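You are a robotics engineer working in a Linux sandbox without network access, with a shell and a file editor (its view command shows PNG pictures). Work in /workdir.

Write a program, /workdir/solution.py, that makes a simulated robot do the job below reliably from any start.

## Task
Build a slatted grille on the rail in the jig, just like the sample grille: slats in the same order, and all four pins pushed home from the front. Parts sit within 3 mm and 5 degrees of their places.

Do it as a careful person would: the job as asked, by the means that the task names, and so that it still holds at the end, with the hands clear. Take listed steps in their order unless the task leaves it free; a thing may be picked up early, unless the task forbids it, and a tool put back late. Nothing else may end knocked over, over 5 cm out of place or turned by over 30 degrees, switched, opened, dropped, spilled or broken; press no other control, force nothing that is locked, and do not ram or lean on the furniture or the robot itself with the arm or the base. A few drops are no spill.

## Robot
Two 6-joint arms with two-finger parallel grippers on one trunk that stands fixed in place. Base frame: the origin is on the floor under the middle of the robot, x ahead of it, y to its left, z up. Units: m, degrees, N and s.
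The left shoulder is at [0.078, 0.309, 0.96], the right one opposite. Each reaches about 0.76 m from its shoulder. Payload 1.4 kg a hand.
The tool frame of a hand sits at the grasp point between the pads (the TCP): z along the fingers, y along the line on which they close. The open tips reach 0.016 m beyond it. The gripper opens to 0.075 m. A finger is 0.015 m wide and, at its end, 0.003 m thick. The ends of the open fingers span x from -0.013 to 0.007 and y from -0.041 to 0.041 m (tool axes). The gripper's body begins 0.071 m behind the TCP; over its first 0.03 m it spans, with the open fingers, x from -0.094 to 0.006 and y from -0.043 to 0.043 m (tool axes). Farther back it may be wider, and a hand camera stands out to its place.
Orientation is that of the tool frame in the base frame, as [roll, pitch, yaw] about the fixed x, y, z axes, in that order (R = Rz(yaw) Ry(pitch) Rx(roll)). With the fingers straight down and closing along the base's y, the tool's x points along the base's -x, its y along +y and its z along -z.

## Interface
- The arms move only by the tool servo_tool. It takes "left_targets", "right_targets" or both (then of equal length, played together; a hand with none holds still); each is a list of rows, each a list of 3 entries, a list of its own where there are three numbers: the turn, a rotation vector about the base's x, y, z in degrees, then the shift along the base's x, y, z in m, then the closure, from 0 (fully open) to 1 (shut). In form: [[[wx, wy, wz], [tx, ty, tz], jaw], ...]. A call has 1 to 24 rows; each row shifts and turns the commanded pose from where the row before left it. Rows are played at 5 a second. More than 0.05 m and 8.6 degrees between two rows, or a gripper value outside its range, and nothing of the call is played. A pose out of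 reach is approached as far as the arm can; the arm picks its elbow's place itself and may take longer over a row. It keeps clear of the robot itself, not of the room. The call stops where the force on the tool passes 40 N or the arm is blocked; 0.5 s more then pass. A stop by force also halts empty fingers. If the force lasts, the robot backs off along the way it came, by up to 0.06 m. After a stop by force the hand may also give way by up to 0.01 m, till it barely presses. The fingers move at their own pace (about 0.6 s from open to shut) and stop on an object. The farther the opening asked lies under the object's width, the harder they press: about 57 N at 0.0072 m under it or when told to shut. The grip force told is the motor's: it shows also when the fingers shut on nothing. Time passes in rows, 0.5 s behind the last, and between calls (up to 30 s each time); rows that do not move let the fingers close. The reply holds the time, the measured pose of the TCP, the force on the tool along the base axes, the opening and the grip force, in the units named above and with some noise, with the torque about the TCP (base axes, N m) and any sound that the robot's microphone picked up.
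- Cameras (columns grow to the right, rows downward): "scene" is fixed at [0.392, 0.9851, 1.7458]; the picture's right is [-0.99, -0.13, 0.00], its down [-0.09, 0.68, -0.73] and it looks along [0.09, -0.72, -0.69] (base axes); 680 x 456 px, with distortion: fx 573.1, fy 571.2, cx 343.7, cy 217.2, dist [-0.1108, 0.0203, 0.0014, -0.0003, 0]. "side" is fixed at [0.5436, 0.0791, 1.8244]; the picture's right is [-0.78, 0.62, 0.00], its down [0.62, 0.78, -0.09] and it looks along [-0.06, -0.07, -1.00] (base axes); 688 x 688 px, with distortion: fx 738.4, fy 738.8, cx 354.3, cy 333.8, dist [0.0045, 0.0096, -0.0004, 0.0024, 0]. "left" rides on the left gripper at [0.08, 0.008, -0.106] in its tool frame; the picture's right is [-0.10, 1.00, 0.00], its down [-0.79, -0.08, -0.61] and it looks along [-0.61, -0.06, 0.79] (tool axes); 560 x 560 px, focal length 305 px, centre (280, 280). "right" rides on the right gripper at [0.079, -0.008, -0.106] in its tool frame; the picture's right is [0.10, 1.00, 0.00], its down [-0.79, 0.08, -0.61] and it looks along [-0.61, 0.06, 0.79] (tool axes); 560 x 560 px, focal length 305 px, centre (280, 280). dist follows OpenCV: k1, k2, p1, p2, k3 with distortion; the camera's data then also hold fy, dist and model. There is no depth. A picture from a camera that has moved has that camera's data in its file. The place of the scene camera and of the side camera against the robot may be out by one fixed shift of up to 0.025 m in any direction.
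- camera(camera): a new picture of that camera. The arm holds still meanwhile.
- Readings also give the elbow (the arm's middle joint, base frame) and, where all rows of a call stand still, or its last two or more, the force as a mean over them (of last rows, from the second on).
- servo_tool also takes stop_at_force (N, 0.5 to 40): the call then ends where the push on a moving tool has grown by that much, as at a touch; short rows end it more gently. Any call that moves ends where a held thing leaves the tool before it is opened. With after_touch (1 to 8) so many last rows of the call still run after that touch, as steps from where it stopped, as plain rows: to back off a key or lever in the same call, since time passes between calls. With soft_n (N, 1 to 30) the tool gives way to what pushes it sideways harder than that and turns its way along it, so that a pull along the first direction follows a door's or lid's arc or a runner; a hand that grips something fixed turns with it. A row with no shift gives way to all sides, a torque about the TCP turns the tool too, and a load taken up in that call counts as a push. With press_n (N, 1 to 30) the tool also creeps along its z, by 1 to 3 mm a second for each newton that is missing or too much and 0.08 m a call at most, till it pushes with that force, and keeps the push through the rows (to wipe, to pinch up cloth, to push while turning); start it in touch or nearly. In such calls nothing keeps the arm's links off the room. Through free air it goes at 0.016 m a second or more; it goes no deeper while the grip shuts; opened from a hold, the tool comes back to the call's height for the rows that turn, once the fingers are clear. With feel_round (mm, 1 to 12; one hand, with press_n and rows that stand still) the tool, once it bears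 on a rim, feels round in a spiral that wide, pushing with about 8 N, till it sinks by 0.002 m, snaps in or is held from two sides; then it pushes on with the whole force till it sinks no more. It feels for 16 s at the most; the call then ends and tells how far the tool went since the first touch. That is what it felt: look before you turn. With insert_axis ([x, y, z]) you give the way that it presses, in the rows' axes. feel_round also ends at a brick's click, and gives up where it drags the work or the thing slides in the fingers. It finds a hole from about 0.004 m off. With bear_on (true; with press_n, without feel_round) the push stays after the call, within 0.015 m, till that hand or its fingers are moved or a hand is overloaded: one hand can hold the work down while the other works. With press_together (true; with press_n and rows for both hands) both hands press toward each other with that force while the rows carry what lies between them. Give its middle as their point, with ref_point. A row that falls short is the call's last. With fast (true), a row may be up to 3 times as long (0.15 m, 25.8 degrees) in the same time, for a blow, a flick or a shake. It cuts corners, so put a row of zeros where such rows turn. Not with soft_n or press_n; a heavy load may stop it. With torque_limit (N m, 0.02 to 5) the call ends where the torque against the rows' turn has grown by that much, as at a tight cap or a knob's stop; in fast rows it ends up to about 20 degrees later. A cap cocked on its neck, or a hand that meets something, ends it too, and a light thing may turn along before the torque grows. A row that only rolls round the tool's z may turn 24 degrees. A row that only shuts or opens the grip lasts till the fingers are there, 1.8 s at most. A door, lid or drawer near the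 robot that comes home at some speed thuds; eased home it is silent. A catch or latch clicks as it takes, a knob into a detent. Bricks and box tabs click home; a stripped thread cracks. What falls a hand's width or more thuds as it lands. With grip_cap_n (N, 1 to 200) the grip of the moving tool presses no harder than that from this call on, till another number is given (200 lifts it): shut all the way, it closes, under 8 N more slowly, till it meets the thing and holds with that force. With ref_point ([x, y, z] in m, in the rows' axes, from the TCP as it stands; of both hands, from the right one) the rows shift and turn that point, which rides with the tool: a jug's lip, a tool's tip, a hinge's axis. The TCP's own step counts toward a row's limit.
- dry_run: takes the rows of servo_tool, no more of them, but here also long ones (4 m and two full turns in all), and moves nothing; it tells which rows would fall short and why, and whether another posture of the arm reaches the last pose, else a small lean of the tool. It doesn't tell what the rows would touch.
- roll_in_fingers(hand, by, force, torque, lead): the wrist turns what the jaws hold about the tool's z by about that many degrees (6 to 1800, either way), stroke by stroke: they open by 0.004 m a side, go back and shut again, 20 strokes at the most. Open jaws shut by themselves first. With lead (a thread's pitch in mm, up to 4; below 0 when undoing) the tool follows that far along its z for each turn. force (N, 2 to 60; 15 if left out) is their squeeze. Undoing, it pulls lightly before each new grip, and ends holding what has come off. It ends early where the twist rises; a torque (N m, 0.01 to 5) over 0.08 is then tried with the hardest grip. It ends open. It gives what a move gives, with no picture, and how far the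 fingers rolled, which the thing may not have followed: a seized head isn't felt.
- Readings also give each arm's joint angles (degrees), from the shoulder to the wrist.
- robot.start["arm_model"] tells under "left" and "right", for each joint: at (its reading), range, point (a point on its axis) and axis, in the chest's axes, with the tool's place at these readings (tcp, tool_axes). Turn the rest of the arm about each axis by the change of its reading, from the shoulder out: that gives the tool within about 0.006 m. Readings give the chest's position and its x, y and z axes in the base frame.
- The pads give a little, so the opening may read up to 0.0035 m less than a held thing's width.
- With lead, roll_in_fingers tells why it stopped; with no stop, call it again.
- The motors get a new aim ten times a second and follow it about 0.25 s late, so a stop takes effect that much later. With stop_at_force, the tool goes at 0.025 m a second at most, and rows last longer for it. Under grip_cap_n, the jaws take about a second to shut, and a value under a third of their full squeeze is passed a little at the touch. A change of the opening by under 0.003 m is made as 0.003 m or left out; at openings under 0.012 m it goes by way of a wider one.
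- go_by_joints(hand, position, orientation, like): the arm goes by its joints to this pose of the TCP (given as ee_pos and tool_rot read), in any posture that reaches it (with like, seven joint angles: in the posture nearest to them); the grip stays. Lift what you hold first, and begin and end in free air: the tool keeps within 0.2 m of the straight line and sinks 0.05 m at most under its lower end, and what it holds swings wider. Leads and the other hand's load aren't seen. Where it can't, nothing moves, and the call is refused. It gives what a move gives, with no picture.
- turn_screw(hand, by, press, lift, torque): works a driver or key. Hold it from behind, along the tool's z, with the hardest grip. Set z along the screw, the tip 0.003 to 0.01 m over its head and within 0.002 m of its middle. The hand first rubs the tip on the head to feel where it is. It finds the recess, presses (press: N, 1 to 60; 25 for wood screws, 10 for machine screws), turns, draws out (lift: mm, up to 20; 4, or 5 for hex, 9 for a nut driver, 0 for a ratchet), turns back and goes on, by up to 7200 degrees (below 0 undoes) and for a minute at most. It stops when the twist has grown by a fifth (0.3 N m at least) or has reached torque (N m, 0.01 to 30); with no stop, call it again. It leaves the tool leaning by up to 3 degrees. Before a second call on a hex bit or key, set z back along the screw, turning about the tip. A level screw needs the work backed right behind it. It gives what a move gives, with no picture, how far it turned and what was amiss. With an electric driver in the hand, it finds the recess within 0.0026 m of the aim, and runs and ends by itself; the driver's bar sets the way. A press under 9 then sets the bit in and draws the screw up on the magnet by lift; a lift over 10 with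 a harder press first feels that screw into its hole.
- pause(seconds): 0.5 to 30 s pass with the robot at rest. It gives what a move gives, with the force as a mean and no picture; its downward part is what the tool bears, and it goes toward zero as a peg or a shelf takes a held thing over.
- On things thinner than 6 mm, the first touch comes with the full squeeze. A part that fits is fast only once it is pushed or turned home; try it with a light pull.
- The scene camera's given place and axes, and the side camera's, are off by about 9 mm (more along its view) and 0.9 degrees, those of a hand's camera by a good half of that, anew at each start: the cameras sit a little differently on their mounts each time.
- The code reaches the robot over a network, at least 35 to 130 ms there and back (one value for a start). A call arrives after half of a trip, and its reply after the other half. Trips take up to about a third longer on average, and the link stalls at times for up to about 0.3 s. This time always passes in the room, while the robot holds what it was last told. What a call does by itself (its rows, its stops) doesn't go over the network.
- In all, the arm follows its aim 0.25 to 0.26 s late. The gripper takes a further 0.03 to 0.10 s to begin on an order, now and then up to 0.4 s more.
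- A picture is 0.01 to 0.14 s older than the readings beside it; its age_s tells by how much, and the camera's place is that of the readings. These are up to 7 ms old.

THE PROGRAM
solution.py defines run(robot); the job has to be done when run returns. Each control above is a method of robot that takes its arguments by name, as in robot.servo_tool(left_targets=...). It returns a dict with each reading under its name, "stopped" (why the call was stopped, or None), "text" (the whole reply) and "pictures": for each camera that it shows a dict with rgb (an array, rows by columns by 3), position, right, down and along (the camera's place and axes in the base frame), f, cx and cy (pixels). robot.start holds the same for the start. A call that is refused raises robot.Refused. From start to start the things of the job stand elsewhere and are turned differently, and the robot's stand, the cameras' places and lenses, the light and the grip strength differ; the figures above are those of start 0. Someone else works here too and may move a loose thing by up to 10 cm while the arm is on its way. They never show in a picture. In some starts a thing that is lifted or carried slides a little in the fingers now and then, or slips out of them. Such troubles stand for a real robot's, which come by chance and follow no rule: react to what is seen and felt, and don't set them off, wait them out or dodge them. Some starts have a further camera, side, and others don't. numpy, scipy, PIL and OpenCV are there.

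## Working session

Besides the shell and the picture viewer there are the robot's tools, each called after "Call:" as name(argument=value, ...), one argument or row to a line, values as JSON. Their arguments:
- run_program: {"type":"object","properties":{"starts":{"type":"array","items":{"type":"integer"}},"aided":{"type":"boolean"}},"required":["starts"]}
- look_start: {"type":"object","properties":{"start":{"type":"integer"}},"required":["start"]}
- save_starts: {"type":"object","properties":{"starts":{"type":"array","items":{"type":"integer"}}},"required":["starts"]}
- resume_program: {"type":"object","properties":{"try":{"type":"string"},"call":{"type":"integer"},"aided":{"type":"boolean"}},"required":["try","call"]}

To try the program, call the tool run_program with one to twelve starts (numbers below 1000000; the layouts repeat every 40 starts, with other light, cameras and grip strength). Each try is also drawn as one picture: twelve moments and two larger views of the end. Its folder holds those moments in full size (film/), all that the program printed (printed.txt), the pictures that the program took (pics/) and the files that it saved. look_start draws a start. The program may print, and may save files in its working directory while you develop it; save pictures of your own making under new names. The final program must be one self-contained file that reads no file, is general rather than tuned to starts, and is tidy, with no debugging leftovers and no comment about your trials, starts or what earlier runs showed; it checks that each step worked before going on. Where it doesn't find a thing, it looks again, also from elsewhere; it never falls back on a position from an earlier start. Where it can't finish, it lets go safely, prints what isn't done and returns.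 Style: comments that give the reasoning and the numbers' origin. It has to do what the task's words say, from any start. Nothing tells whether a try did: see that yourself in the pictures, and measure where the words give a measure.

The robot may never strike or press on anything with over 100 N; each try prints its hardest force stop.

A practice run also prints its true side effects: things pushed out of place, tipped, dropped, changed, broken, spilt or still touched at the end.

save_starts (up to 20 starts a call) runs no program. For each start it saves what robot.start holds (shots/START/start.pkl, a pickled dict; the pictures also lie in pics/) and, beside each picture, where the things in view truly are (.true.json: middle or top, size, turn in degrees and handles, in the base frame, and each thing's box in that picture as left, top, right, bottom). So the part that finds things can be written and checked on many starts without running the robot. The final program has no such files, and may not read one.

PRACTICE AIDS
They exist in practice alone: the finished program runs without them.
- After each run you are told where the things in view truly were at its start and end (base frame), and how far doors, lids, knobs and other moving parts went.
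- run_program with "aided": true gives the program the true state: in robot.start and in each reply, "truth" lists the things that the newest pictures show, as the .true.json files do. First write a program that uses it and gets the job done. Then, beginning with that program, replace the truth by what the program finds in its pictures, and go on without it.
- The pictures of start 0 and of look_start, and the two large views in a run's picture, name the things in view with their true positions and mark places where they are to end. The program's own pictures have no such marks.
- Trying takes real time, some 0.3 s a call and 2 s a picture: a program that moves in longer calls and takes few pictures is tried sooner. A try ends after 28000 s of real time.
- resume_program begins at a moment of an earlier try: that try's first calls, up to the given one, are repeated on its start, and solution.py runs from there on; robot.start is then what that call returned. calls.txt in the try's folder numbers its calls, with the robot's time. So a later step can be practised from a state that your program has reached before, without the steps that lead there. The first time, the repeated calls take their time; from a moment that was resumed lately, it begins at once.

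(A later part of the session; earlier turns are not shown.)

```bash
cd /workdir && cat src/50_belief.py src/55_find.py src/60_space.py
```

```text
# ----------------------------------------------------------------------------
# One Kalman filter holds the arms' errors and the poses of all things
# ----------------------------------------------------------------------------

class Belief:
    """The joint covariance of the states of its members, arms and bodies."""

    def __init__(self):
        self.members, self.cov = [], np.zeros((0, 0))

    def add(self, member, spread):
        self.members.append(member)
        self.cov = block_diag(self.cov, np.diag(np.square(spread)))
        return np.arange(len(self.cov) - len(spread), len(self.cov))

    def loosen(self, index, cov, keep=1.0):
        """Keeps that share of the old error, and adds a new one."""
        self.cov[index] *= keep
        self.cov[:, index] *= keep
        self.cov[np.ix_(index, index)] += cov


def doubt(mm, degrees, axes=None):
    """A pose's covariance in its own axes, from spreads along and about the given axes."""
    cov = np.diag(np.r_[np.ones(3) * mm * MM, np.ones(3) * degrees * DEG] ** 2)
    return cov if axes is None else adjoint(axes) @ cov @ adjoint(axes).T


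def level(T):
    """The bench's axes, in the frame T."""
    return pose(rotation=T[:3, :3].T)


class Body:
    """A thing. Its state is its pose on what carries it: a fixture, a hand or the bench."""

    def __init__(self, kind, belief):
        self.kind, self.shape, self.belief = kind, kind.shape, belief
        self.index = belief.add(self, np.zeros(6))
        self.state, self.parent = np.eye(4), None
        self.known = self.built = False

    def put(self, T, cov, parent=None):
        self.state = inv(parent.place()) @ T if parent else T
        self.parent, self.known = parent, True
        self.belief.loosen(self.index, cov, keep=0)
        return self

    def loosen(self, cov):
        self.belief.loosen(self.index, cov)

    def place(self):
        return self.parent.place() @ self.state if self.parent else self.state

    def derivative(self, size):
        full = np.zeros((6, size))
        full[:, self.index] = np.eye(6)
        return full + adjoint(inv(self.state)) @ self.parent.derivative(size) if self.parent else full

    corrected = staticmethod(nudged)


class Finger:
    """Seen by the hand's own camera, the fingers tell how that sits on its mount."""

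    def __init__(self, arm, side):
        self.arm, self.shape, self.way = arm, FINGERS[side], Y * side / 2

    def on_tool(self):
        return pose(self.way * (self.arm.width + self.arm.state[-1, -1]))

    def place(self):
        return self.arm.place() @ self.on_tool()

    def derivative(self, size):
        full = adjoint(inv(self.on_tool())) @ self.arm.derivative(size)
        full[:3, self.arm.index[-1, -1]] = self.way
        return full


class Shot(Picture):
    """A picture with its camera's pose, which follows the arm's state until it is frozen."""

    def __init__(self, data, arm):
        super().__init__(data)
        self.arm, self.frozen = arm, None
        self.scenery = []  # what hides things, in the camera's frame

    def place(self):
        return self.arm.place() @ self.arm.lens() if self.frozen is None else self.frozen

    def derivative(self, size):
        if self.frozen is not None:
            return np.zeros((6, size))
        full = adjoint(inv(self.arm.lens())) @ self.arm.derivative(size)
        full[:, self.arm.index[Arm.MOUNT]] = np.eye(6)
        return full

    def scene(self, things):
        back = inv(self.place())
        return [(thing.shape, back @ thing.place()) for thing in things] + self.scenery


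class Fit:
    """Moves a belief's members until the edges of the given things lie on those in the shots.
    Pairings are loose at first and tighten to a pixel. Then either keep() or undo()."""

    ROUNDS = ((12, 9, 7, 5), (4, 3, 2.2), (1.6, 1.2, 1, 1))  # px
    NOISE = 0.4  # px, the scatter of single samples

    def __init__(self, belief, shots, things, guesses=(), rounds=ROUNDS):
        self.belief, self.things = belief, things
        self.prior = [member.state for member in belief.members]
        self.size = len(belief.cov)
        self.change, self.information = np.zeros(self.size), np.zeros_like(belief.cov)
        for _ in range(3 if guesses else 0):
            self.start_from(shots[0], guesses)
        widest = np.inf
        for spreads in rounds:
            if widest > spreads[-1] or spreads is rounds[-1]:
                edges = [self.sample(shot, spreads[0]) for shot in shots]
                widest = max(found.spread.max(initial=1) for found in edges)
                for spread in spreads:
                    if spread <= max(widest, spreads[-1]):
                        self.step(shots, edges, spread)
        self.judge(shots, edges)

    def links(self, shot):
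        """For each thing, the camera's twist against it by each unknown."""
        camera = shot.derivative(self.size)
        return [camera - adjoint(T) @ thing.derivative(self.size)
                for thing, (_, T) in zip(self.things, shot.scene(self.things))]

    def solve(self, terms):
        """Terms are (link, information, pull) of the camera's twist against a thing."""
        self.information = sum(link.T @ weight @ link for link, weight, _ in terms)
        pull = sum(link.T @ pull for link, _, pull in terms) + self.information @ self.change
        cov = self.belief.cov
        self.apply(cov @ np.linalg.solve(np.eye(self.size) + self.information @ cov, pull))

    def apply(self, change):
        self.change = change
        for member, state in zip(self.belief.members, self.prior):
            member.state = member.corrected(state, change[member.index])

    def start_from(self, shot, guesses):
        """Guesses are rough poses of things in the camera's frame; they only set the start."""
        terms = []
        for thing, link, (_, T) in zip(self.things, self.links(shot), shot.scene(self.things)):
            if thing in guesses:
                weight = np.linalg.inv(doubt(2, 1, T))
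                terms.append((link, weight, -weight @ adjoint(T) @ twist_between(T, guesses[thing])))
        self.solve(terms)

    def sample(self, shot, most):
        scene = shot.scene(self.things)
        edges = Edges(shot, scene, range(len(self.things)))
        slope = edges.moved(scene)[1]
        cov = np.array([link @ self.belief.cov @ link.T for link in self.links(shot)])
        edges.spread = np.sqrt(1 + np.einsum("ni,nij,nj->n", slope, cov[edges.owner], slope))
        # The samples of one edge share its errors, so a long edge counts as a few samples only.
        _, line, count = np.unique(edges.line, return_inverse=True, return_counts=True)
        edges.share = 1 / (1 + count[line] / 4)
        return edges.search(2.5 * np.minimum(edges.spread, most) + 1)

    def step(self, shots, all_edges, most):
        terms = []
        for shot, edges in zip(shots, all_edges):
            spread = np.minimum(edges.spread, most)
            offset, slope = edges.moved(shot.scene(self.things))
            gap, trust = edges.match(offset, spread)
            weighted = slope.T * trust * edges.share / (self.NOISE * spread) ** 2
            for number, link in enumerate(self.links(shot)):
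                mine = edges.owner == number
                terms.append((link, weighted[:, mine] @ slope[mine], weighted[:, mine] @ gap[mine]))
        self.solve(terms)

    def judge(self, shots, all_edges):
        """Sets how much of each thing's edges was in view, and the share of that which was found,
        also for its two ends and its middle apart. Creases between faces of one colour often
        don't show, so they count less."""
        seen, found = np.zeros((2, len(self.things), 3))
        half = np.array([thing.shape.solids[0].corners[:, 1].max() for thing in self.things])
        for shot, edges in zip(shots, all_edges):
            offset = edges.moved(shot.scene(self.things))[0]
            trust = edges.match(offset, 1.0)[1]
            weight = np.sqrt(edges.share) * np.where(edges.crease, 0.3, 1)
            zone = edges.owner, np.digitize(edges.local[:, 1] / half[edges.owner], (-0.93, 0.93))
            np.add.at(seen, zone, weight)
            np.add.at(found, zone, weight * ramp(trust, 0.2, 0.55))
            shot.debug = (edges, offset, None, trust)  #DBG
        self.seen = dict(zip(self.things, seen.sum(1)))
        self.agreement = dict(zip(self.things, found.sum(1) / (seen.sum(1) + 1e-9)))
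        self.weakest = dict(zip(self.things, (found / (seen + 0.5)).min(1)))

    def keep(self):
        cov = self.belief.cov
        cov = np.linalg.solve(np.eye(self.size) + cov @ self.information, cov)
        self.belief.cov = (cov + cov.T) / 2

    def undo(self):
        self.apply(np.zeros(self.size))


def polish(shots, kind, T, cov):
    """Fits one thing alone to frozen shots. Gives its pose, its agreement (marked down where
    little of it is in view), and the agreement of its weakest end."""
    body = Body(kind, Belief()).put(T, cov)
    fit = Fit(body.belief, shots, [body], rounds=((7, 5, 4), (3, 2.5, 2), (1.6, 1.2, 1)))
    return body.place(), fit.agreement[body] * fit.seen[body] / (fit.seen[body] + 1.5), fit.weakest[body]


# ----------------------------------------------------------------------------
# Finding a thing whose place is unknown, by the colours on both sides of its outline
# ----------------------------------------------------------------------------

def carried(T, points):
    """at() for many poses."""
    return np.einsum("hij,nj->hni", T[:, :3, :3], points, optimize=True) + T[:, None, :3, 3]


class Scan:
    """Scores poses of a kind of thing in frozen shots. Pixels that show the robot, or a known
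    thing of the colour that is looked for, tell nothing."""

    COARSE = 4  # px to a cell of the map of known things

    def __init__(self, shots):
        self.shots, self.taken = shots, []
        for shot in shots:
            columns, rows = (np.arange(self.COARSE / 2, n, self.COARSE) for n in shot.size)
            cells = np.stack(np.meshgrid(columns, rows), -1)
            self.taken.append(cast(shot, shot.scenery, cells.reshape(-1, 2))[1].reshape(cells.shape[:2]))

    def colours(self, number, T, points, material):
        """How well the points suit their material in a shot, and whether they are in view."""
        shot, taken = self.shots[number], self.taken[number]
        pixels = shot.project(carried(inv(shot.place()) @ T, points))
        u, v = np.moveaxis(np.clip(pixels, 0, shot.size - 1).astype(int) // self.COARSE, -1, 0)
        known = taken[v, u]
        return shot.suit(material, pixels), shot.holds(pixels) & (known != ROBOT) & (known != material)

    def filled(self, shape, T):
        """A quick test: has the thing's core the right colour wherever it is in view?"""
        core = [(solid.corners.mean(0) * 0.6 + corner * 0.4, solid.material)
                for solid in shape.solids for corner in solid.corners[::len(solid.corners) // 4 + 1]]
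        points, material = map(np.array, zip(*core))
        suits, valid = np.swapaxes([self.colours(n, T, points, material) for n in range(len(self.shots))], 0, 1)
        return np.sum(suits * valid, (0, 2)) / (np.sum(valid, (0, 2)) + 0.5)

    def shown(self, shape, T):
        """The share of the thing's edges that is in view in the best of the shots."""
        return max(self.colours(n, T[None], shape.points, ROBOT)[1].mean() for n in range(len(self.shots)))

    def shade(self, kind, T):
        """Beech and walnut have one hue, but walnut is darker than the fixtures' pine. Gives the
        log of that ratio, in the shot where the thing glints least."""
        corners = kind.shape.solids[0].corners
        core = at(T, corners.mean(0) + np.outer(np.linspace(-0.6, 0.6, 9), Y * corners[:, 1].max()))
        shades = [colour_at(shot, core)[0] - np.log(np.percentile(shot.soft[shot.suits[PINE] > 0.8, 0], 60))
                  for shot in self.shots if np.sum(shot.suits[PINE] > 0.8) > 200]
        return min((shade for shade in shades if not np.isnan(shade)), default=-0.4)

    def outlined(self, shape, T, gap):
        """The share of the outline with the thing's colour inside it and another outside."""
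        plain = np.flatnonzero(shape.lines[shape.line_of, 14] < 0)
        i = plain[np.linspace(0, len(plain) - 1, 70).astype(int)]
        lines, points = shape.lines[shape.line_of[i]], shape.points[i]
        material, outward = lines[:, 13].astype(int), unit(lines[:, 6:9] + lines[:, 9:12])
        inward = min(gap, 0.7 * np.ptp(shape.corners, axis=0).min())
        hits = count = 0
        for number, shot in enumerate(self.shots):
            eye = np.einsum("hji,hj->hi", T[:, :3, :3], shot.place()[:3, 3] - T[:, :3, 3])
            front1, front2 = (eye @ n.T > np.sum(points * n, 1) for n in (lines[:, 6:9], lines[:, 9:12]))
            inside, valid = self.colours(number, T, points - inward * outward, material)
            outside, beyond = self.colours(number, T, points + gap * outward, material)
            use = (front1 != front2) & valid
            hits += np.sum(use * inside * (1 - np.where(beyond, outside, 0.3)), 1)
            count += np.sum(use + 0.15 * (front1 != front2), 1) / 1.15
        return hits / np.maximum(count, 1)

    def on_bench(self, kind, area, most):
        """The likeliest poses of a thing at rest in an area ((x, y) low and high), best first."""
        shape = kind.rough
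        size = np.sort(np.ptp(shape.corners, axis=0))
        step = np.clip(size[1] / 3, 4 * MM, 12 * MM)
        turn = min(2.5 * step / size[2], 0.5)
        spots = np.mgrid[area[0][0]:area[1][0]:step, area[0][1]:area[1][1]:step].reshape(2, -1).T
        spots = poses(np.c_[spots, np.full(len(spots), BENCH)], np.zeros(3))
        found = []
        for rest in kind.rests:
            first = shape.solids[0]
            middle = at(rest, first.corners.mean(0))[None] * Z
            suit = [np.prod(self.colours(n, spots, middle, first.material), 0) for n in range(len(self.shots))]
            likely = spots[np.argsort(-np.sum(suit, 0)[:, 0])[:min(np.sum(np.max(suit, 0) > 0.3), 2000)]]
            T = (likely[:, None] @ poses(np.zeros(3), np.outer(np.arange(0, 2 * np.pi, turn), Z)) @ rest)
            T = T.reshape(-1, 4, 4)
            T = T[np.argsort(-self.filled(shape, T))[:12000]]
            score = self.outlined(shape, T, step)
            for _ in range(most):
                if score.max(initial=0) > 0.2:
                    best = T[score.argmax()]
                    score[np.linalg.norm(T[:, :3, 3] - best[:3, 3], axis=1) < size[2] / 5] = 0
                    found.append(self.climb(shape, best, step, turn))
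        return sorted(found, key=lambda entry: -entry[0])[:most]

    def by_screws(self, kind, most):
        """Like on_bench(), for a fixture: it is turned about each blue spot that may be its screw."""
        shot, eye = self.shots[0], self.shots[0].place()[:3, 3]
        blue = np.log(shot.rgb[..., 2] + 4) - np.log(shot.rgb[..., 0] + 4)
        spot = (cv2.GaussianBlur(blue, (0, 0), 1.5) - cv2.GaussianBlur(blue, (0, 0), 4)) \
            * cv2.GaussianBlur(shot.suits[PINE], (0, 0), 5) * (0.3 + shot.suits[BLUE])
        v, u = np.nonzero((spot == cv2.dilate(spot, np.ones((9, 9)))) & (spot > 0.01))
        rays = shot.rays(np.c_[u, v][np.argsort(-spot[v, u])[:16]]) @ shot.place()[:3, :3].T
        turns, found = np.outer(np.arange(0, 360, 2) * DEG, Z), []
        for ray in rays[rays[:, 2] < -0.1]:
            T = np.vstack([poses(eye + ray * (BENCH + screw[2] - eye[2]) / ray[2], turns) @ pose(-screw)
                           for screw in kind.shape.screws if screw[0] < 0])
            score = self.outlined(kind.rough, T, 8 * MM)
            found.append((score.max(), T[score.argmax()]))
        return sorted(found, key=lambda entry: -entry[0])[:most]

    def climb(self, shape, T, step, turn):
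        moves = np.array(list(itertools.product((0, -1, 1), repeat=3)))
        for scale in (0.5, 0.5, 0.5, 0.25, 0.25, 0.12):
            tries = poses(T[:3, 3] + moves * (1, 1, 0) * step * scale, moves * Z * turn * scale) \
                @ pose(rotation=T[:3, :3])
            score = (self.outlined(shape, tries, step) + self.outlined(shape, tries, step / 2.5)) / 2
            T = tries[score.argmax()]
        return score.max(), T


def colour_at(shot, points):
    """The median log colour over the last axis of the points, of those that aren't hidden;
    NaN where all are."""
    seen = at(inv(shot.place()), points).reshape(-1, 3)
    pixels = shot.project(seen)
    clear = shot.holds(pixels) & (cast(shot, shot.scenery, pixels)[0] > seen[:, 2] - 4 * MM)
    u, v = np.clip(np.rint(pixels), 0, shot.size - 1).astype(int).T
    colours = np.ma.array(np.log(shot.rgb[v, u] + 4), mask=np.repeat(~clear, 3)).reshape(np.shape(points))
    return np.ma.median(colours, -2).filled(np.nan)


def read_slats(shot, T):
    """The sample's slats from the bottom up, and the least contrast that this order rests on
    (0 or less: no order fits). Against the stiles beside them, white slats are bluer and walnut
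    ones darker; the order is the one that puts those slats where that is most so."""
    heights = np.arange(2 * SHOULDER - 1) + RAIL_TOP + 0.5
    slats, stiles = (colour_at(shot, at(T, [[np.array([x, y, z]) * MM for y in across] for z in heights]))
                     for x, across in ((-3, range(-55, 56, 10)), (-9, (-91, -83, 83, 91))))
    change = slats - stiles
    if np.isnan(change).any():
        return None, 0
    signs = {WHITE: change[:, 2] - change[:, 0], WALNUT: -change[:, 1], BEECH: 0 * heights}
    totals = {material: np.r_[0, np.cumsum(sign)] for material, sign in signs.items()}

    def bands(order):
        tops = np.cumsum([SLAT_WIDTH[material] for material in order])
        return zip(order, np.r_[0, tops], tops)

    orders = ([WHITE if i in white else WALNUT if i in dark else BEECH for i in range(11)]
              for white in itertools.combinations(range(11), SLAT_COUNT[WHITE])
              for dark in itertools.combinations(set(range(11)) - set(white), SLAT_COUNT[WALNUT]))
    order = max(orders, key=lambda order: sum(totals[m][b] - totals[m][a] for m, a, b in bands(order)))
    contrasts = []
    for material in (WHITE, WALNUT):
        means = np.array([signs[material][a + 3:b - 3].mean() for _, a, b in bands(order)])
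        contrasts.append(means[np.equal(order, material)].min() - means[np.not_equal(order, material)].max())
    return order, min(contrasts)


# ----------------------------------------------------------------------------
# Free space and paths through it
# ----------------------------------------------------------------------------

class Space:
    """The bench and a scene of shapes to keep clear of."""

    def __init__(self, scene):
        self.solids = [(solid, inv(T)) for shape, T in scene for solid in shape.solids]
        corners = [at(T, solid.corners) for shape, T in scene for solid in shape.solids]
        self.low = np.reshape([points.min(0) for points in corners], (-1, 3))
        self.high = np.reshape([points.max(0) for points in corners], (-1, 3))

    def near(self, points, reach):
        return np.flatnonzero(np.maximum(self.low - points.max(0), points.min(0) - self.high).max(1) < reach)

    def clearance(self, shapes, enough, bench=BENCH):
        """The least gap to the shapes, up to enough."""
        least = enough
        for shape, T in shapes:
            corners = at(T, shape.corners)
            least = min(least, corners[:, 2].min() - bench)
            for solid in shape.solids if len(self.near(corners, least)) else ():
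                for i in self.near(at(T, solid.corners), least):
                    other, back = self.solids[i]
                    between = back @ T
                    least = min(least, other.distance(solid.probes, between),
                                solid.distance(other.probes, inv(between)))
            if least < -5 * MM:
                break
        return least


class Route:
    """A path for one arm in joint space: straight if that is free, else by two random trees
    that grow toward each other (RRT-Connect), shortened afterwards."""

    MARGIN = 16 * MM  # the moving arm strays from its path by up to a centimetre

    def __init__(self, arm, space, start, goal, random):
        self.arm, self.space, self.random = arm, space, random
        self.ends = [(q, self.gap(q)) for q in (start, goal)]

    def gap(self, q):
        return self.arm.clearance(self.space, q, 60 * MM)

    def spare(self, q):
        """Ends may lie closer to things than the margin; it grows with the way from them."""
        return self.gap(q) - min(self.MARGIN, *(gap - 2 * MM + 0.08 * stride(q, end) for end, gap in self.ends))

    def advance(self, a, b):
        """The share of the straight way from a to b that is free."""
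        done = share = 0.0
        while done < 1:
            spare = self.spare(a + share * (b - a))
            if spare < 0:
                break
            done, share = share, min(1.0, share + (spare + 8 * MM) / (stride(a, b) + 1e-9))
        return done

    def find(self):
        (start, _), (goal, _) = self.ends
        if self.advance(start, goal) == 1:
            return [start, goal]
        trees = [[[start]], [[goal]]]  # each a list of paths from its root
        for attempt in range(300):
            aim = start + self.random.random() * (goal - start) + (0, -0.2, -0.1, 0, 0, 0) \
                + self.random.normal(size=6) * self.random.uniform(0.03, 0.2) / np.maximum(Arm.LEVERS, 0.3)
            aim = np.clip(aim, self.arm.low + 0.2, self.arm.high - 0.2)
            halves = []
            for tree in trees[::(-1) ** attempt]:
                path = min(tree, key=lambda path: stride(path[-1], aim))
                share = self.advance(path[-1], aim)
                aim = path[-1] + (share if share == 1 else 0.8 * share) * (aim - path[-1])
                halves.append(path + [aim])
                if share > 0:
                    tree.append(halves[-1])
            if share == 1:
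                first, second = halves[::(-1) ** attempt]
                return self.shorten(first + second[-2::-1])
        return None

    def shorten(self, path):
        for _ in range(25):
            if len(path) > 2:
                i, j = np.sort(self.random.choice(len(path) - 1, 2, replace=False))
                a, b = (path[k] + self.random.random() * (path[k + 1] - path[k]) for k in (i, j))
                if self.advance(a, b) == 1:
                    path = path[:i + 1] + [a, b] + path[j + 1:]
        return path


def stride(a, b):
    """The most that the hand moves between two postures."""
    return np.abs(a - b) @ Arm.LEVERS
```

```bash
cd /workdir && cat src/70_cell.py src/75_survey.py; cat dev/dbg.py dev/lib.py dev/ed.py build.py exp/s1.py dev/mont.py
```

```text
# ----------------------------------------------------------------------------
# The robot at its bench: moving and looking
# ----------------------------------------------------------------------------

class Trouble(Exception):
    """A step didn't work as it should have."""


class Cell:
    """The two arms and what they know of the things on the bench."""

    ROWS = 24                # a call's limit
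    ROW = (0.04, 8 * DEG)    # a little under a row's limits
    ROOM = 7 * DEG           # kept from the joints' ends, for corrections

    def __init__(self, robot):
        self.robot, self.belief = robot, Belief()
        self.random = np.random.default_rng(0)
        self.arms = [Arm(name, robot.start, self.belief) for name in ("left", "right")]
        self.fixtures = [Body(kind, self.belief) for kind in (JIG, SAMPLE, RACK, RACK, BLOCK)]
        self.jig, self.sample, *self.racks, self.block = self.fixtures
        slats = [SLATS[material] for material, count in SLAT_COUNT.items() for _ in range(count)]
        self.parts = [Body(kind, self.belief) for kind in [STILE, STILE, RAIL] + slats + [PIN] * 4]
        # The plate that carries the arms, and until the bench is surveyed, all that may stand on it.
        self.plate = Shape().bulk((-300, 130), 520, (0, 890), ROBOT).done()
        self.unknown = Shape().bulk((420, 1200), 900, (0, 1050), ANY).bulk((0, 420), 900, (0, 950), ANY).done()

    def other(self, arm):
        return self.arms[arm is self.arms[0]]

    def bodies(self):
        return [body for body in self.fixtures + self.parts if body.known]

    def space(self, arm, alone=False, without=()):
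        """What the arm must not touch; alone leaves out the other arm and what that holds."""
        other = self.other(arm)
        scene = [(body.shape, body.place()) for body in self.bodies()
                 if body is not arm.held and body not in without and not (alone and body is other.held)]
        scene += [(self.plate, np.eye(4)), (self.unknown, np.eye(4))]
        return Space(scene + ([] if alone else other.shapes(other.q, other.width)))

    # --- moving

    def take(self, reply):
        self.reply = reply
        for arm in self.arms:
            arm.take(reply)

    def play(self, arm, postures, opening=None, **options):
        """Plays one row for each posture. Tells whether all were played without a stop."""
        if opening is not None:
            arm.opening = float(np.clip(opening, 0, FULL_OPENING))
        for first in range(0, len(postures), self.ROWS):
            rows = []
            for q in postures[first:first + self.ROWS]:
                before, arm.command = arm.command, arm.as_read(q)
                rows.append([(rotvec(arm.command[:3, :3] @ before[:3, :3].T) / DEG).tolist(),
                             (arm.command - before)[:3, 3].tolist(), 1 - arm.opening / FULL_OPENING])
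            self.take(self.robot.servo_tool(**{arm.name + "_targets": rows}, **options))
            log_move(self, arm, len(rows))  #DBG
            if self.reply["stopped"]:
                arm.command = arm.read_pose(self.reply)  # a stop sets the command to the reading
                return False
        return True

    def paced(self, arm, path, pace=1.0):
        """Postures along a path, from the commanded one on, each a row's length from the last."""
        path = [arm.angles(arm.command), *path]
        fine = np.vstack([np.linspace(a, b, int(stride(a, b) / (5 * MM)) + 2) for a, b in zip(path, path[1:])])
        tools = [arm.as_read(q) for q in fine]
        steps = np.array([twist_between(a, b) for a, b in zip(tools, tools[1:])]).reshape(-1, 2, 3)
        rows = np.r_[0, np.cumsum((np.linalg.norm(steps, axis=2) / self.ROW).max(1))] / pace
        # Shorter rows at both ends, so that the arm starts and stops gently.
        speeds = np.r_[0.5, np.ones(max(0, math.ceil(rows[-1] - 1.25))), 0.5, 0.25]
        marks = np.cumsum(speeds) / speeds.sum() * rows[-1]
        return list(np.transpose([np.interp(marks, rows, angles) for angles in fine.T]))

    def travel(self, arm, goal):
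        """Takes the arm to a posture, round all that is known; the other arm makes way if need be."""
        for attempt in range(2):
            space = self.space(arm)
            free = arm.clearance(space, goal, 3 * MM) > min(
                2 * MM, arm.clearance(self.space(arm, alone=True), goal, 3 * MM) - MM)
            path = Route(arm, space, arm.q, goal, self.random).find() if free else None
            if path:
                if not self.play(arm, self.paced(arm, path[1:])) or stride(arm.q, goal) > 0.05:
                    raise Trouble(f"the {arm.name} arm was stopped on its way")
                return
            if attempt == 0 and stride(goal, arm.parked) > 0:
                self.park(self.other(arm))
        raise Trouble(f"no free way for the {arm.name} arm")

    def park(self, arm):
        if stride(arm.q, arm.parked) > 0.03:
            self.travel(arm, arm.parked)

    def make_way(self, arm, postures, width=None):
        """Parks the other arm if it is near any of these postures."""
        other = self.other(arm)
        space = Space(other.shapes(other.q, other.width))
        if any(space.clearance(arm.shapes(q, FULL_OPENING), 0.03, bench=0) < 0.03 for q in postures):
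            self.park(other)

    def grip(self, arm, opening, **options):
        self.play(arm, [arm.angles(arm.command)], opening, **options)

    # --- looking

    def shoot(self, arm):
        data = self.robot.camera(camera=arm.name)["pictures"][arm.name]
        arm.moved_to(camera_pose(data) @ inv(arm.mount))
        shot, other = Shot(data, arm), self.other(arm)
        back = inv(shot.place())
        robot = arm.shapes(arm.q, arm.width)[:3] + other.shapes(other.q, other.width)
        shot.robot = [(shape, back @ T) for shape, T in robot]
        shot.raw = data["rgb"]  #DBG
        return self.freeze(shot)

    def freeze(self, shot, without=()):
        """Fixes the shot's camera, and lets all that is known hide what is looked for in it."""
        shot.frozen = shot.place()
        shot.scenery = shot.robot
        shot.scenery = shot.scene([body for body in self.bodies() if body not in without])
        return shot

    def learn(self, shot, guesses=()):
        """Updates the belief from a new shot. Things that aren't where they should be are left
        out, and shot.agreement tells which those are."""
        shot.frozen, shot.agreement, shot.seen = None, {}, {}
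        things, amiss = [Finger(shot.arm, side) for side in (1, -1)] + self.bodies(), []
        while things:
            shot.scenery = shot.robot[2:]
            shot.scenery = shot.scene(amiss)
            fit = Fit(self.belief, [shot], things, {key: guesses[key] for key in guesses if key in things})
            shot.agreement.update(fit.agreement)
            shot.seen.update(fit.seen)
            wrong = [thing for thing in things if fit.seen[thing] > 0 and fit.agreement[thing] < 0.4]
            if not wrong:
                fit.keep()
                break
            fit.undo()
            amiss += wrong
            things = [thing for thing in things if thing not in wrong]
        log_shot(self, shot, fit)  #DBG
        return self.freeze(shot)

    def look(self, arm):
        return self.learn(self.shoot(arm))

    def viewpoints(self, arm, points, distance, toward, leeway):
        """Postures from which the camera has the points in its picture, with their costs: for
        straying from the distance and from the direction toward the camera, and for the way there."""
        count = 12000
        turns = Rotation.random(count, self.random).as_rotvec()
        # The half of the picture that the fingers leave free, in focal lengths.
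        aim = unit(np.c_[self.random.uniform((-0.55, -0.65), (0.55, 0.0), (count, 2)), np.ones(count)])
        far = self.random.uniform(0, 1, count) ** 2
        cameras = poses(points.mean(0), turns)
        sight = np.einsum("hij,hj->hi", cameras[:, :3, :3], aim)
        cameras[:, :3, 3] -= sight * (distance * (1 + far))[:, None]
        cost = (np.arccos(np.clip(-sight @ unit(toward), -1, 1)) / (leeway * DEG)) ** 2 + 4 * far
        cameras, cost = cameras[cost < 12], cost[cost < 12]
        q = arm.solve(cameras @ inv(arm.lens()))
        seen = carried(np.linalg.inv(cameras), points)
        good = (arm.room(q) > 1.5 * self.ROOM) & np.all(np.abs(seen[..., :2]) < 0.85 * seen[..., 2:], (1, 2))
        return zip((cost + 1.5 * stride(q, arm.q))[good], itertools.repeat(arm), q[good])

    def view(self, points, distance, toward=Z, leeway=30, arms=None, of=()):
        """Brings a free hand's camera to where it has a clear view of the points, which belong
        to the bodies named in of. Gives that arm."""
        points = np.reshape(points, (-1, 3))
        arms = arms or [arm for arm in self.arms if not arm.held]
        options = [option for arm in arms for option in self.viewpoints(arm, points, distance, toward, leeway)]
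        spaces = {arm: self.space(arm) for arm in arms}
        scene = [(body.shape, body.place()) for body in self.bodies() if body not in of]
        best = (np.inf, None, None)
        for cost, arm, q in sorted(options, key=lambda option: option[0])[:250]:
            if cost < best[0] and arm.clearance(spaces[arm], q, Route.MARGIN) >= Route.MARGIN:
                other, back = self.other(arm), inv(arm.place(q) @ arm.lens())
                shapes = scene + arm.shapes(q, arm.width)[:3] + other.shapes(other.q, other.width)
                seen = at(back, points)
                depth = cast(Pinhole(), [(shape, back @ T) for shape, T in shapes], Pinhole().project(seen))[0]
                hidden = np.mean(depth < seen[:, 2] - 5 * MM)
                best = min(best, (cost + 12 * hidden, arm, q), key=lambda option: option[0])
        _, arm, q = best
        if arm is None:
            raise Trouble("no place to look from")
        log("view", arm.name, "cost", round(best[0], 1))  #DBG
        self.travel(arm, q)
        return arm


# ----------------------------------------------------------------------------
# Finding the fixtures and the parts, and reading the sample
# ----------------------------------------------------------------------------

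def square(middle, half):
    """Nine points over a square of the bench."""
    return [(*(np.array(step) * half + middle), BENCH) for step in itertools.product((-1, 0, 1), repeat=2)]


class Survey(Cell):
    WITHIN_REACH = ((0.15, -0.6), (0.95, 0.6))

    def find_fixtures(self):
        """Both hands look over the bench from high up, which also calibrates them."""
        # Squares of the bench (x, y toward the hand's side) and how slantwise each is seen;
        # the slanting views are for the tall sample.
        views = [(0.5, 0.05, 0.3), (0.45, 0.27, 0.2), (0.8, 0.25, 1.1), (0.58, 0.25, 0.35), (0.55, -0.05, 0.5),
                 (0.38, 0.35, 0.1), (0.7, 0.1, 0.9), (0.36, 0.1, 0.1), (0.55, 0.42, 0.3), (0.85, -0.1, 1.3)]
        for arm in self.arms:
            self.grip(arm, 4 * MM)
        for number, (x, y, slant) in enumerate(views):
            for arm in self.arms:
                self.view(square((x, y * arm.side), 0.17), 0.44 * np.hypot(1, slant), (-slant, 0, 1), 12,
                          [arm], self.fixtures)
                self.survey(self.shoot(arm))
            if number >= 2 and all(fixture.known for fixture in self.fixtures):
                return self.fence_in()
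        raise Trouble("not found: " + ", ".join(body.kind.name for body in self.fixtures if not body.known))

    def survey(self, shot):
        """Spots the fixtures in a shot and learns from it. Known ones are looked for afresh too,
        since an arm that is not yet calibrated may be centimetres out."""
        self.freeze(shot, without=self.fixtures)
        guesses = {}
        for kind in (JIG, RACK, BLOCK, SAMPLE):
            scan = Scan([shot])
            rough = scan.on_bench(kind, self.WITHIN_REACH, 5) if kind is SAMPLE else scan.by_screws(kind, 5)
            fits = [(*polish([shot], kind, T, doubt(12, 3)), T, score) for score, T in rough if score > 0.3]
            for fitted, agreement, _, T, score in sorted(fits, key=lambda entry: -entry[1]):
                shown = scan.shown(kind.rough, fitted)
                if agreement < 0.8 or shown < 0.7 or abs(fitted[2, 3] - BENCH) > 0.05:
                    continue
                near = [body for body in self.bodies() if norm((body.place() - fitted)[:3, 3]) < 0.09]
                for body in near or [body for body in self.fixtures if not body.known]:
                    if body.kind is kind and body not in guesses:
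                        facing = body.place()[:3, 0] if body.known else X
                        fitted = max(fitted @ kind.same, key=lambda T: T[:3, 0] @ facing)
                        if not body.known:
                            flat = pose([*fitted[:2, 3], BENCH], rot(Z * np.arctan2(fitted[1, 0], fitted[0, 0])))
                            body.put(flat, doubt((60, 60, 0), (0, 0, 10)))
                        log("spot", kind.name, round(score, 2), round(agreement, 2), round(shown, 2), fitted[:3, 3].round(2))  #DBG
                        guesses[body] = inv(shot.place()) @ fitted
                        shot.scenery.append((kind.shape, guesses[body]))
                        break
        if guesses:
            self.learn(shot, guesses)

    def fence_in(self):
        """The job's own patch of the bench is that round its fixtures. Beside and behind it
        other things may stand, so the arms stay high there."""
        corners = np.vstack([at(body.place(), body.shape.corners) for body in self.fixtures])[:, :2]
        self.patch = corners.min(0) - 0.05, corners.max(0) + 0.05
        (near, right), (far, left) = np.divide(self.patch, MM)
        top = BENCH / MM
        self.unknown = Shape().bulk((far, far + 300), 1000, (0, 1600), ANY)
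        for edge, way in ((left, 1), (right, -1)):
            self.unknown.bulk((near, far), (edge, edge + way * 150), (0, top + 90), ANY)
            self.unknown.bulk((near, far), (edge + way * 150, edge + way * 600), (0, top + 280), ANY)
        self.unknown.done()

    def read_sample(self):
        """The order of the slats, once two clear views agree on it."""
        face = np.array(list(itertools.product([-9], (-90, 0, 90), (RAIL_TOP, 170, 260)))) * MM
        readings = []
        for side in (0.3, -0.3, 0, 0.5, -0.5):
            T = self.sample.place()
            arm = self.view(at(T, face), 0.3, T[:3, :3] @ (-1, side, 0.4), 15, of=[self.sample])
            order, contrast = read_slats(self.look(arm), self.sample.place())
            log("sample", order, contrast)  #DBG
            if contrast > 0.1:
                if order in readings:
                    return order
                readings.append(order)
        raise Trouble("the sample's slats can't be told apart")

    def missing(self, kind):
        return [part for part in self.parts if part.kind is kind and not part.known]

    def find_parts(self):
        kinds = list(dict.fromkeys(part.kind for part in self.parts))
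        for fixture in self.racks + [self.block]:
            points = at(fixture.place(), fixture.shape.solids[0].corners * (0.9, 1.2, 2))
            shots = [self.look(self.view(points, 0.24, way, 15, of=[fixture]))
                     for way in ((-0.7, 0.35, 1), (-0.5, -0.35, 1))]
            if fixture in self.racks:
                fixture.shape = BARE_RACK
            self.spot_seated(shots, kinds, [fixture])
        if not self.search(kinds, self.jig.place()[:2, 3] - (0.12, 0), lambda: all(p.known for p in self.parts)):
            raise Trouble("not found: " + ", ".join(part.kind.name for part in self.parts if not part.known))

    def search(self, kinds, near, enough):
        """Goes over the bench square by square, from near a point outward, till enough() holds.
        Two views of each square tell a thing's height, and so a slat from a stile."""
        low, high = self.patch
        middles = [low + (high - low) * (x, y) for x in (0.25, 0.72) for y in (0.2, 0.5, 0.8)]
        middles = [near] + sorted(middles, key=lambda middle: norm(middle - near))
        for ways in (((-0.6, 0.4, 1), (-0.3, -0.4, 1)), ((0.1, 0.2, 1), (-0.9, -0.1, 1))):
            for middle in middles:
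                shots = [self.look(self.view(square(middle, 0.12), 0.3, way, 18, of=self.bodies())) for way in ways]
                self.spot_seated(shots, kinds, self.fixtures)
                self.spot_loose(shots, kinds, np.clip([middle - 0.25, middle + 0.25], low - 0.05, high + 0.05))
                if enough():
                    return True
        return False

    def seats(self, kind):
        """Where a fixture holds this kind of part: the fixture, the pose and its play."""
        if kind is PIN:
            return [(self.block, pose(np.array([0, y, 21]) * MM), doubt((0.5, 0.5, 1), (2, 2, 0))) for y in SOCKETS]
        if kind in SLATS.values():
            height = kind.rests[1][2, 3] + 8 * MM
            return [(rack, pose((x * MM, 0, height)), doubt((0.7, 8, 0.3), (0.2, 4, 0.4)))
                    for rack in self.racks for x in SLOTS]
        return []

    def spot_seated(self, shots, kinds, fixtures):
        scan = Scan([self.freeze(shot) for shot in shots])
        options = []
        for kind in filter(self.missing, kinds):
            for fixture, seat, play in self.seats(kind):
                slides = np.outer(np.linspace(-3, 3, 17) * np.sqrt(play[1, 1]), Y)
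                T = fixture.place() @ seat @ poses(slides, np.zeros(3))
                rough = scan.outlined(kind.shape, T, 3 * MM) - np.abs(slides[:, 1])
                if fixture in fixtures and rough.max() > 0.2 and self.vacant(kind, T[8], fixture):
                    options += [(kind, T[i], play, fixture) for i in {8, rough.argmax()}]
        self.accept(scan, options, 0.45)

    def spot_loose(self, shots, kinds, area):
        scan = Scan([self.freeze(shot) for shot in shots])
        options = []
        for kind in filter(self.missing, kinds):
            for rough, T in scan.on_bench(kind, area, 4):
                for T in (T, T @ UPSIDE_DOWN)[:1 + (kind in (STILE, RAIL))] if rough > 0.35 else ():
                    options.append((kind, T, doubt((4, 4, 0.4), (0.4, 0.4, 3), level(T)), None))
        self.accept(scan, options, 0.7)

    def vacant(self, kind, T, parent):
        others = [body for body in self.bodies() if body is not parent]
        gap = Space([(body.shape, body.place()) for body in others]).clearance([(kind.shape, T)], 0, bench=0)
        return gap > -1.5 * MM and not any(
            solid.distance(np.zeros((1, 3)), inv(body.place()) @ T) < MM
            for body in others for solid in body.shape.solids)

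    def accept(self, scan, options, enough):
        """Takes the options that fit best, as long as their places are vacant."""
        fitted = []
        for kind, T, play, parent in options:
            T, agreement, weakest = polish(scan.shots, kind, T, play)
            material = kind.shape.solids[0].material
            score = agreement if kind is PIN else (agreement + weakest) / 2
            shade = scan.shade(kind, T)
            score -= 0.3 * {BEECH: ramp(shade, -0.3, -0.8), WALNUT: ramp(shade, -0.6, 0), WHITE: 0}[material]
            fitted.append((score, kind, T, play, parent))
            if score > enough - .15: log("  opt", kind.name, np.round([score, agreement, weakest, shade], 2), T[:3, 3].round(3))  #DBG
        for score, kind, T, play, parent in sorted(fitted, key=lambda entry: -entry[0]):
            if score > enough and self.missing(kind) and self.vacant(kind, T, parent):
                log("part", kind.name, round(score, 2), T[:3, 3].round(3))  #DBG
                self.missing(kind)[0].put(T, play, parent)


# ---- development helpers
import pickle, time, os, traceback
np.set_printoptions(precision=4, suppress=True, linewidth=200)
_LOG = [None]; CALLS = [0]; _T0 = time.time()
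def log(*a):
    if _LOG[0] is None: _LOG[0] = open('out.txt', 'w')
    print(f'[{CALLS[0]}]', *a, file=_LOG[0], flush=True)
def mmdeg(t): return np.r_[t[:3] / MM, t[3:] / DEG].round(1)
def log_move(c, arm, n):
    r = c.reply; T = arm.read_pose(r)
    log(' mv', arm.name[0], n, f"t={r['time_s']:.0f}", 'err', ((T - arm.command)[:3, 3] / MM).round(1), (rotvec(T[:3, :3] @ arm.command[:3, :3].T) / DEG).round(1),
        'F', r[arm.name + '_wrist_force'], 'w', round(arm.width / MM, 1), r[arm.name + '_grasp_force'], r['stopped'] or '', [f'{k}:{v}' for k, v in r.items() if 'sound' in k or 'hear' in k] or '')
def draw(shot, name):
    E, off, _, tr = shot.debug; sc = 2
    im = cv2.resize(np.ascontiguousarray(np.asarray(shot.raw, np.uint8)[:, :, ::-1]), None, fx=sc, fy=sc, interpolation=cv2.INTER_CUBIC)
    for u, t in zip(E.pixel + off[:, None] * E.across, tr):
        cv2.circle(im, tuple(int(k) for k in np.clip(((u + .5) * sc - .5) * 16, -1e6, 1e6).round()), 14, (0, 255, 0) if t > .4 else (255, 0, 255), -1, cv2.LINE_AA, 4)
    cv2.imwrite(name, im[::-1, ::-1], [cv2.IMWRITE_JPEG_QUALITY, 80])
def log_shot(c, shot, fit):
    nm = lambda t: ''.join(w[:2] for w in t.kind.name.split()) if hasattr(t, 'kind') else 'F'
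    new = shot.place(); ch = fit.change; fit.undo(); old = shot.place(); fit.apply(ch); F = pose([0, 0, .15])
    log(' pic', shot.arm.name[0], 'cam', mmdeg(twist_between(old @ F, new @ F)), ' '.join(f'{nm(t)}:{shot.agreement[t]:.2f}' for t in shot.seen if shot.seen[t] > 3))
    draw(shot, f'o{CALLS[0]:04d}.jpg')
class Counted:
    def __init__(s, robot): s.robot = robot; s.start = robot.start; s.Refused = robot.Refused; s.rec = []
    def __getattr__(s, name):
        def call(**k):
            CALLS[0] += 1; r = getattr(s.robot, name)(**k)
            s.rec.append((CALLS[0], name, k, {a: ({n: {x: y for x, y in p.items() if x != 'rgb'} for n, p in b.items()} if a == 'pictures' else b) for a, b in r.items()}))
            if r.get('truth'): s.truth = r['truth']
            return r
        return call
def checkpoint(c, tag):
    "what resume() needs; the parents are kept as numbers"
    M = c.belief.members; num = lambda m: None if m is None else M.index(m)
    st = [{k: (num(v) if k in ('parent', 'held') else v) for k, v in vars(m).items() if k not in ('belief', 'kind', 'shape')} for m in M]
    extra = {k: v for k, v in vars(c).items() if k in ('order', 'done')}
    pickle.dump((st, c.belief.cov, extra), open(f'cp{CALLS[0]}.pkl', 'wb')); log('CHECKPOINT', tag)
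def resume(c, run, n):
    st, c.belief.cov, extra = pickle.load(open(f'/workdir/runs/{run}/cp{n}.pkl', 'rb')); M = c.belief.members
    for m, d in zip(M, st): vars(m).update({k: (None if v is None else M[v]) if k in ('parent', 'held') else v for k, v in d.items()})
    vars(c).update(extra); CALLS[0] = n
    for r in c.racks: r.shape = BARE_RACK
    c.fence_in(); return c
def dev(main):
    def run(robot):
        robot = Counted(robot)
        try: main(robot)
        except Exception: log(traceback.format_exc()); print(traceback.format_exc()[-120:])
        log('real', round(time.time() - _T0), 'cpu', round(time.process_time()))
        pickle.dump((robot.start, robot.rec), open('rec.pkl', 'wb'))
    return run
def check(c, truth):
    "compare with the true places (after removing the common shift)"
    D = []
    for t in truth:
        k = [b for b in c.bodies() if b.kind.name.split()[-1] == t['name'].split()[-1] and ('slat' not in t['name'] or b.kind.name == t['name'])]
        D.append(min([b.place()[:3, 3] - t['centre'] for b in k] or [np.ones(3)], key=norm))
    D = np.array(D)[:, :2]; m = np.median(D, 0)
    return (m / MM).round(1), [(t['name'], (d / MM).round()) for t, d in zip(truth, D - m) if norm(d) > 6 * MM]
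import glob,types,numpy as np,cv2,pickle,os,sys
def source(): return ''.join(open(f).read() for f in sorted(glob.glob('/workdir/src/*.py')))+open('/workdir/dev/dbg.py').read()
_p=f'/tmp/sol_dev.py'; open(_p,'w').write(source())
S=types.ModuleType('S'); sys.modules['S']=S; exec(compile(source(),_p,'exec'),S.__dict__)
def tile(ims,cols,out='/workdir/dev/a.png'):
    ims=list(ims)
    while len(ims)%cols: ims.append(np.zeros_like(ims[0]))
    cv2.imwrite(out,np.vstack([np.hstack(ims[i:i+cols]) for i in range(0,len(ims),cols)]))
class Done(Exception): pass
class Replay:
    "hands out a run's pictures in order, whatever is asked"
    Refused=RuntimeError
    def __init__(s,run):
        s.dir='/workdir/runs/'+run; s.start,s.rec=pickle.load(open(s.dir+'/rec.pkl','rb')); s.i=0
        F=sorted((f for f in glob.glob(s.dir+'/pics/*.png') if '/000_' not in f),key=lambda f:int(os.path.basename(f).split('_')[0])); s.files=dict(zip([r[0] for r in s.rec if r[1]=='camera'],F))
        d='/tmp/rp/'+run; os.makedirs(d,exist_ok=True); os.chdir(d); S._LOG[0]=None
    def shots(s,c,first=0,last=10**9):
        for n,name,k,r in s.rec:
            if not first<n<=last: continue
            S.CALLS[0]=n
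            if name=='camera':
                cam=k['camera']; s.now={'pictures':{cam:dict(r['pictures'][cam],rgb=cv2.imread(s.files[n])[:,:,::-1])}}
                yield c.shoot(c.arms[cam=='right'])
            else: c.take(r)
    def camera(s,camera): return s.now
import glob
def path(n): return glob.glob(f'/workdir/src/{n}*.py')[0] if n[0].isdigit() else '/workdir/'+n
def sub(n,a,b):
    p=path(n); s=open(p).read(); assert s.count(a)>=1,('missing',n,a[:70]); open(p,'w').write(s.replace(a,b))
def cut(n,a,z,b):
    "replaces from a up to (not including) z; z=None: to the end"
    p=path(n); s=open(p).read(); i=s.index(a); j=len(s) if z is None else s.index(z,i+1); open(p,'w').write(s[:i]+b+s[j:])
#!/usr/bin/env python3
# build.py            -> development build (logs, overlays)
# build.py final      -> tidy build
# build.py exp/x.py   -> development build with an experiment's run()
import glob,sys
src=''.join(open(f).read() for f in sorted(glob.glob('/workdir/src/*.py')))
arg=sys.argv[1] if len(sys.argv)>1 else None
if arg=='final': src=''.join(l for l in src.splitlines(True) if '#DBG' not in l)
else: src+=open('/workdir/dev/dbg.py').read()+(open(arg).read() if arg else '')+'\nrun = dev(run)\n'
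open('/workdir/solution.py','w').write(src); compile(src,'solution.py','exec')
def run(robot):
    c=Survey(robot)
    c.find_fixtures()
    o=c.read_sample()
    c.find_parts(); checkpoint(c,'survey')
    print(''.join(' b wn'[m] for m in o),check(c,robot.start['truth']),[((inv(c.jig.place())@b.place())[:2,3]/MM).round() for b in c.fixtures[2:]],[b.place()[:3,2].round() for b in c.parts[:3]])
import cv2,sys,numpy as np
# usage: mont.py out cols scale files...   (hand pictures are turned upright)
out,cols,sc=sys.argv[1],int(sys.argv[2]),float(sys.argv[3])
ims=[]
for f in sys.argv[4:]:
    crop=None
    if ':' in f: f,c=f.split(':'); crop=[int(x) for x in c.split(',')]
    im=cv2.imread(f)
    if 'left' in f or 'right' in f: im=im[::-1,::-1]
    if crop: im=im[crop[1]:crop[3],crop[0]:crop[2]]
    im=cv2.resize(im,None,fx=sc,fy=sc,interpolation=cv2.INTER_CUBIC if sc>1 else cv2.INTER_AREA)
    cv2.putText(im,f.split('/')[-1][:-4],(4,14),0,0.5,(0,255,0),1)
    ims.append(im)
h=max(i.shape[0] for i in ims);w=max(i.shape[1] for i in ims)
ims=[np.pad(i,((0,h-i.shape[0]),(0,w-i.shape[1]),(0,0))) for i in ims]
while len(ims)%cols: ims.append(np.zeros_like(ims[0]))
cv2.imwrite(out,np.vstack([np.hstack(ims[i:i+cols]) for i in range(0,len(ims),cols)]))
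```

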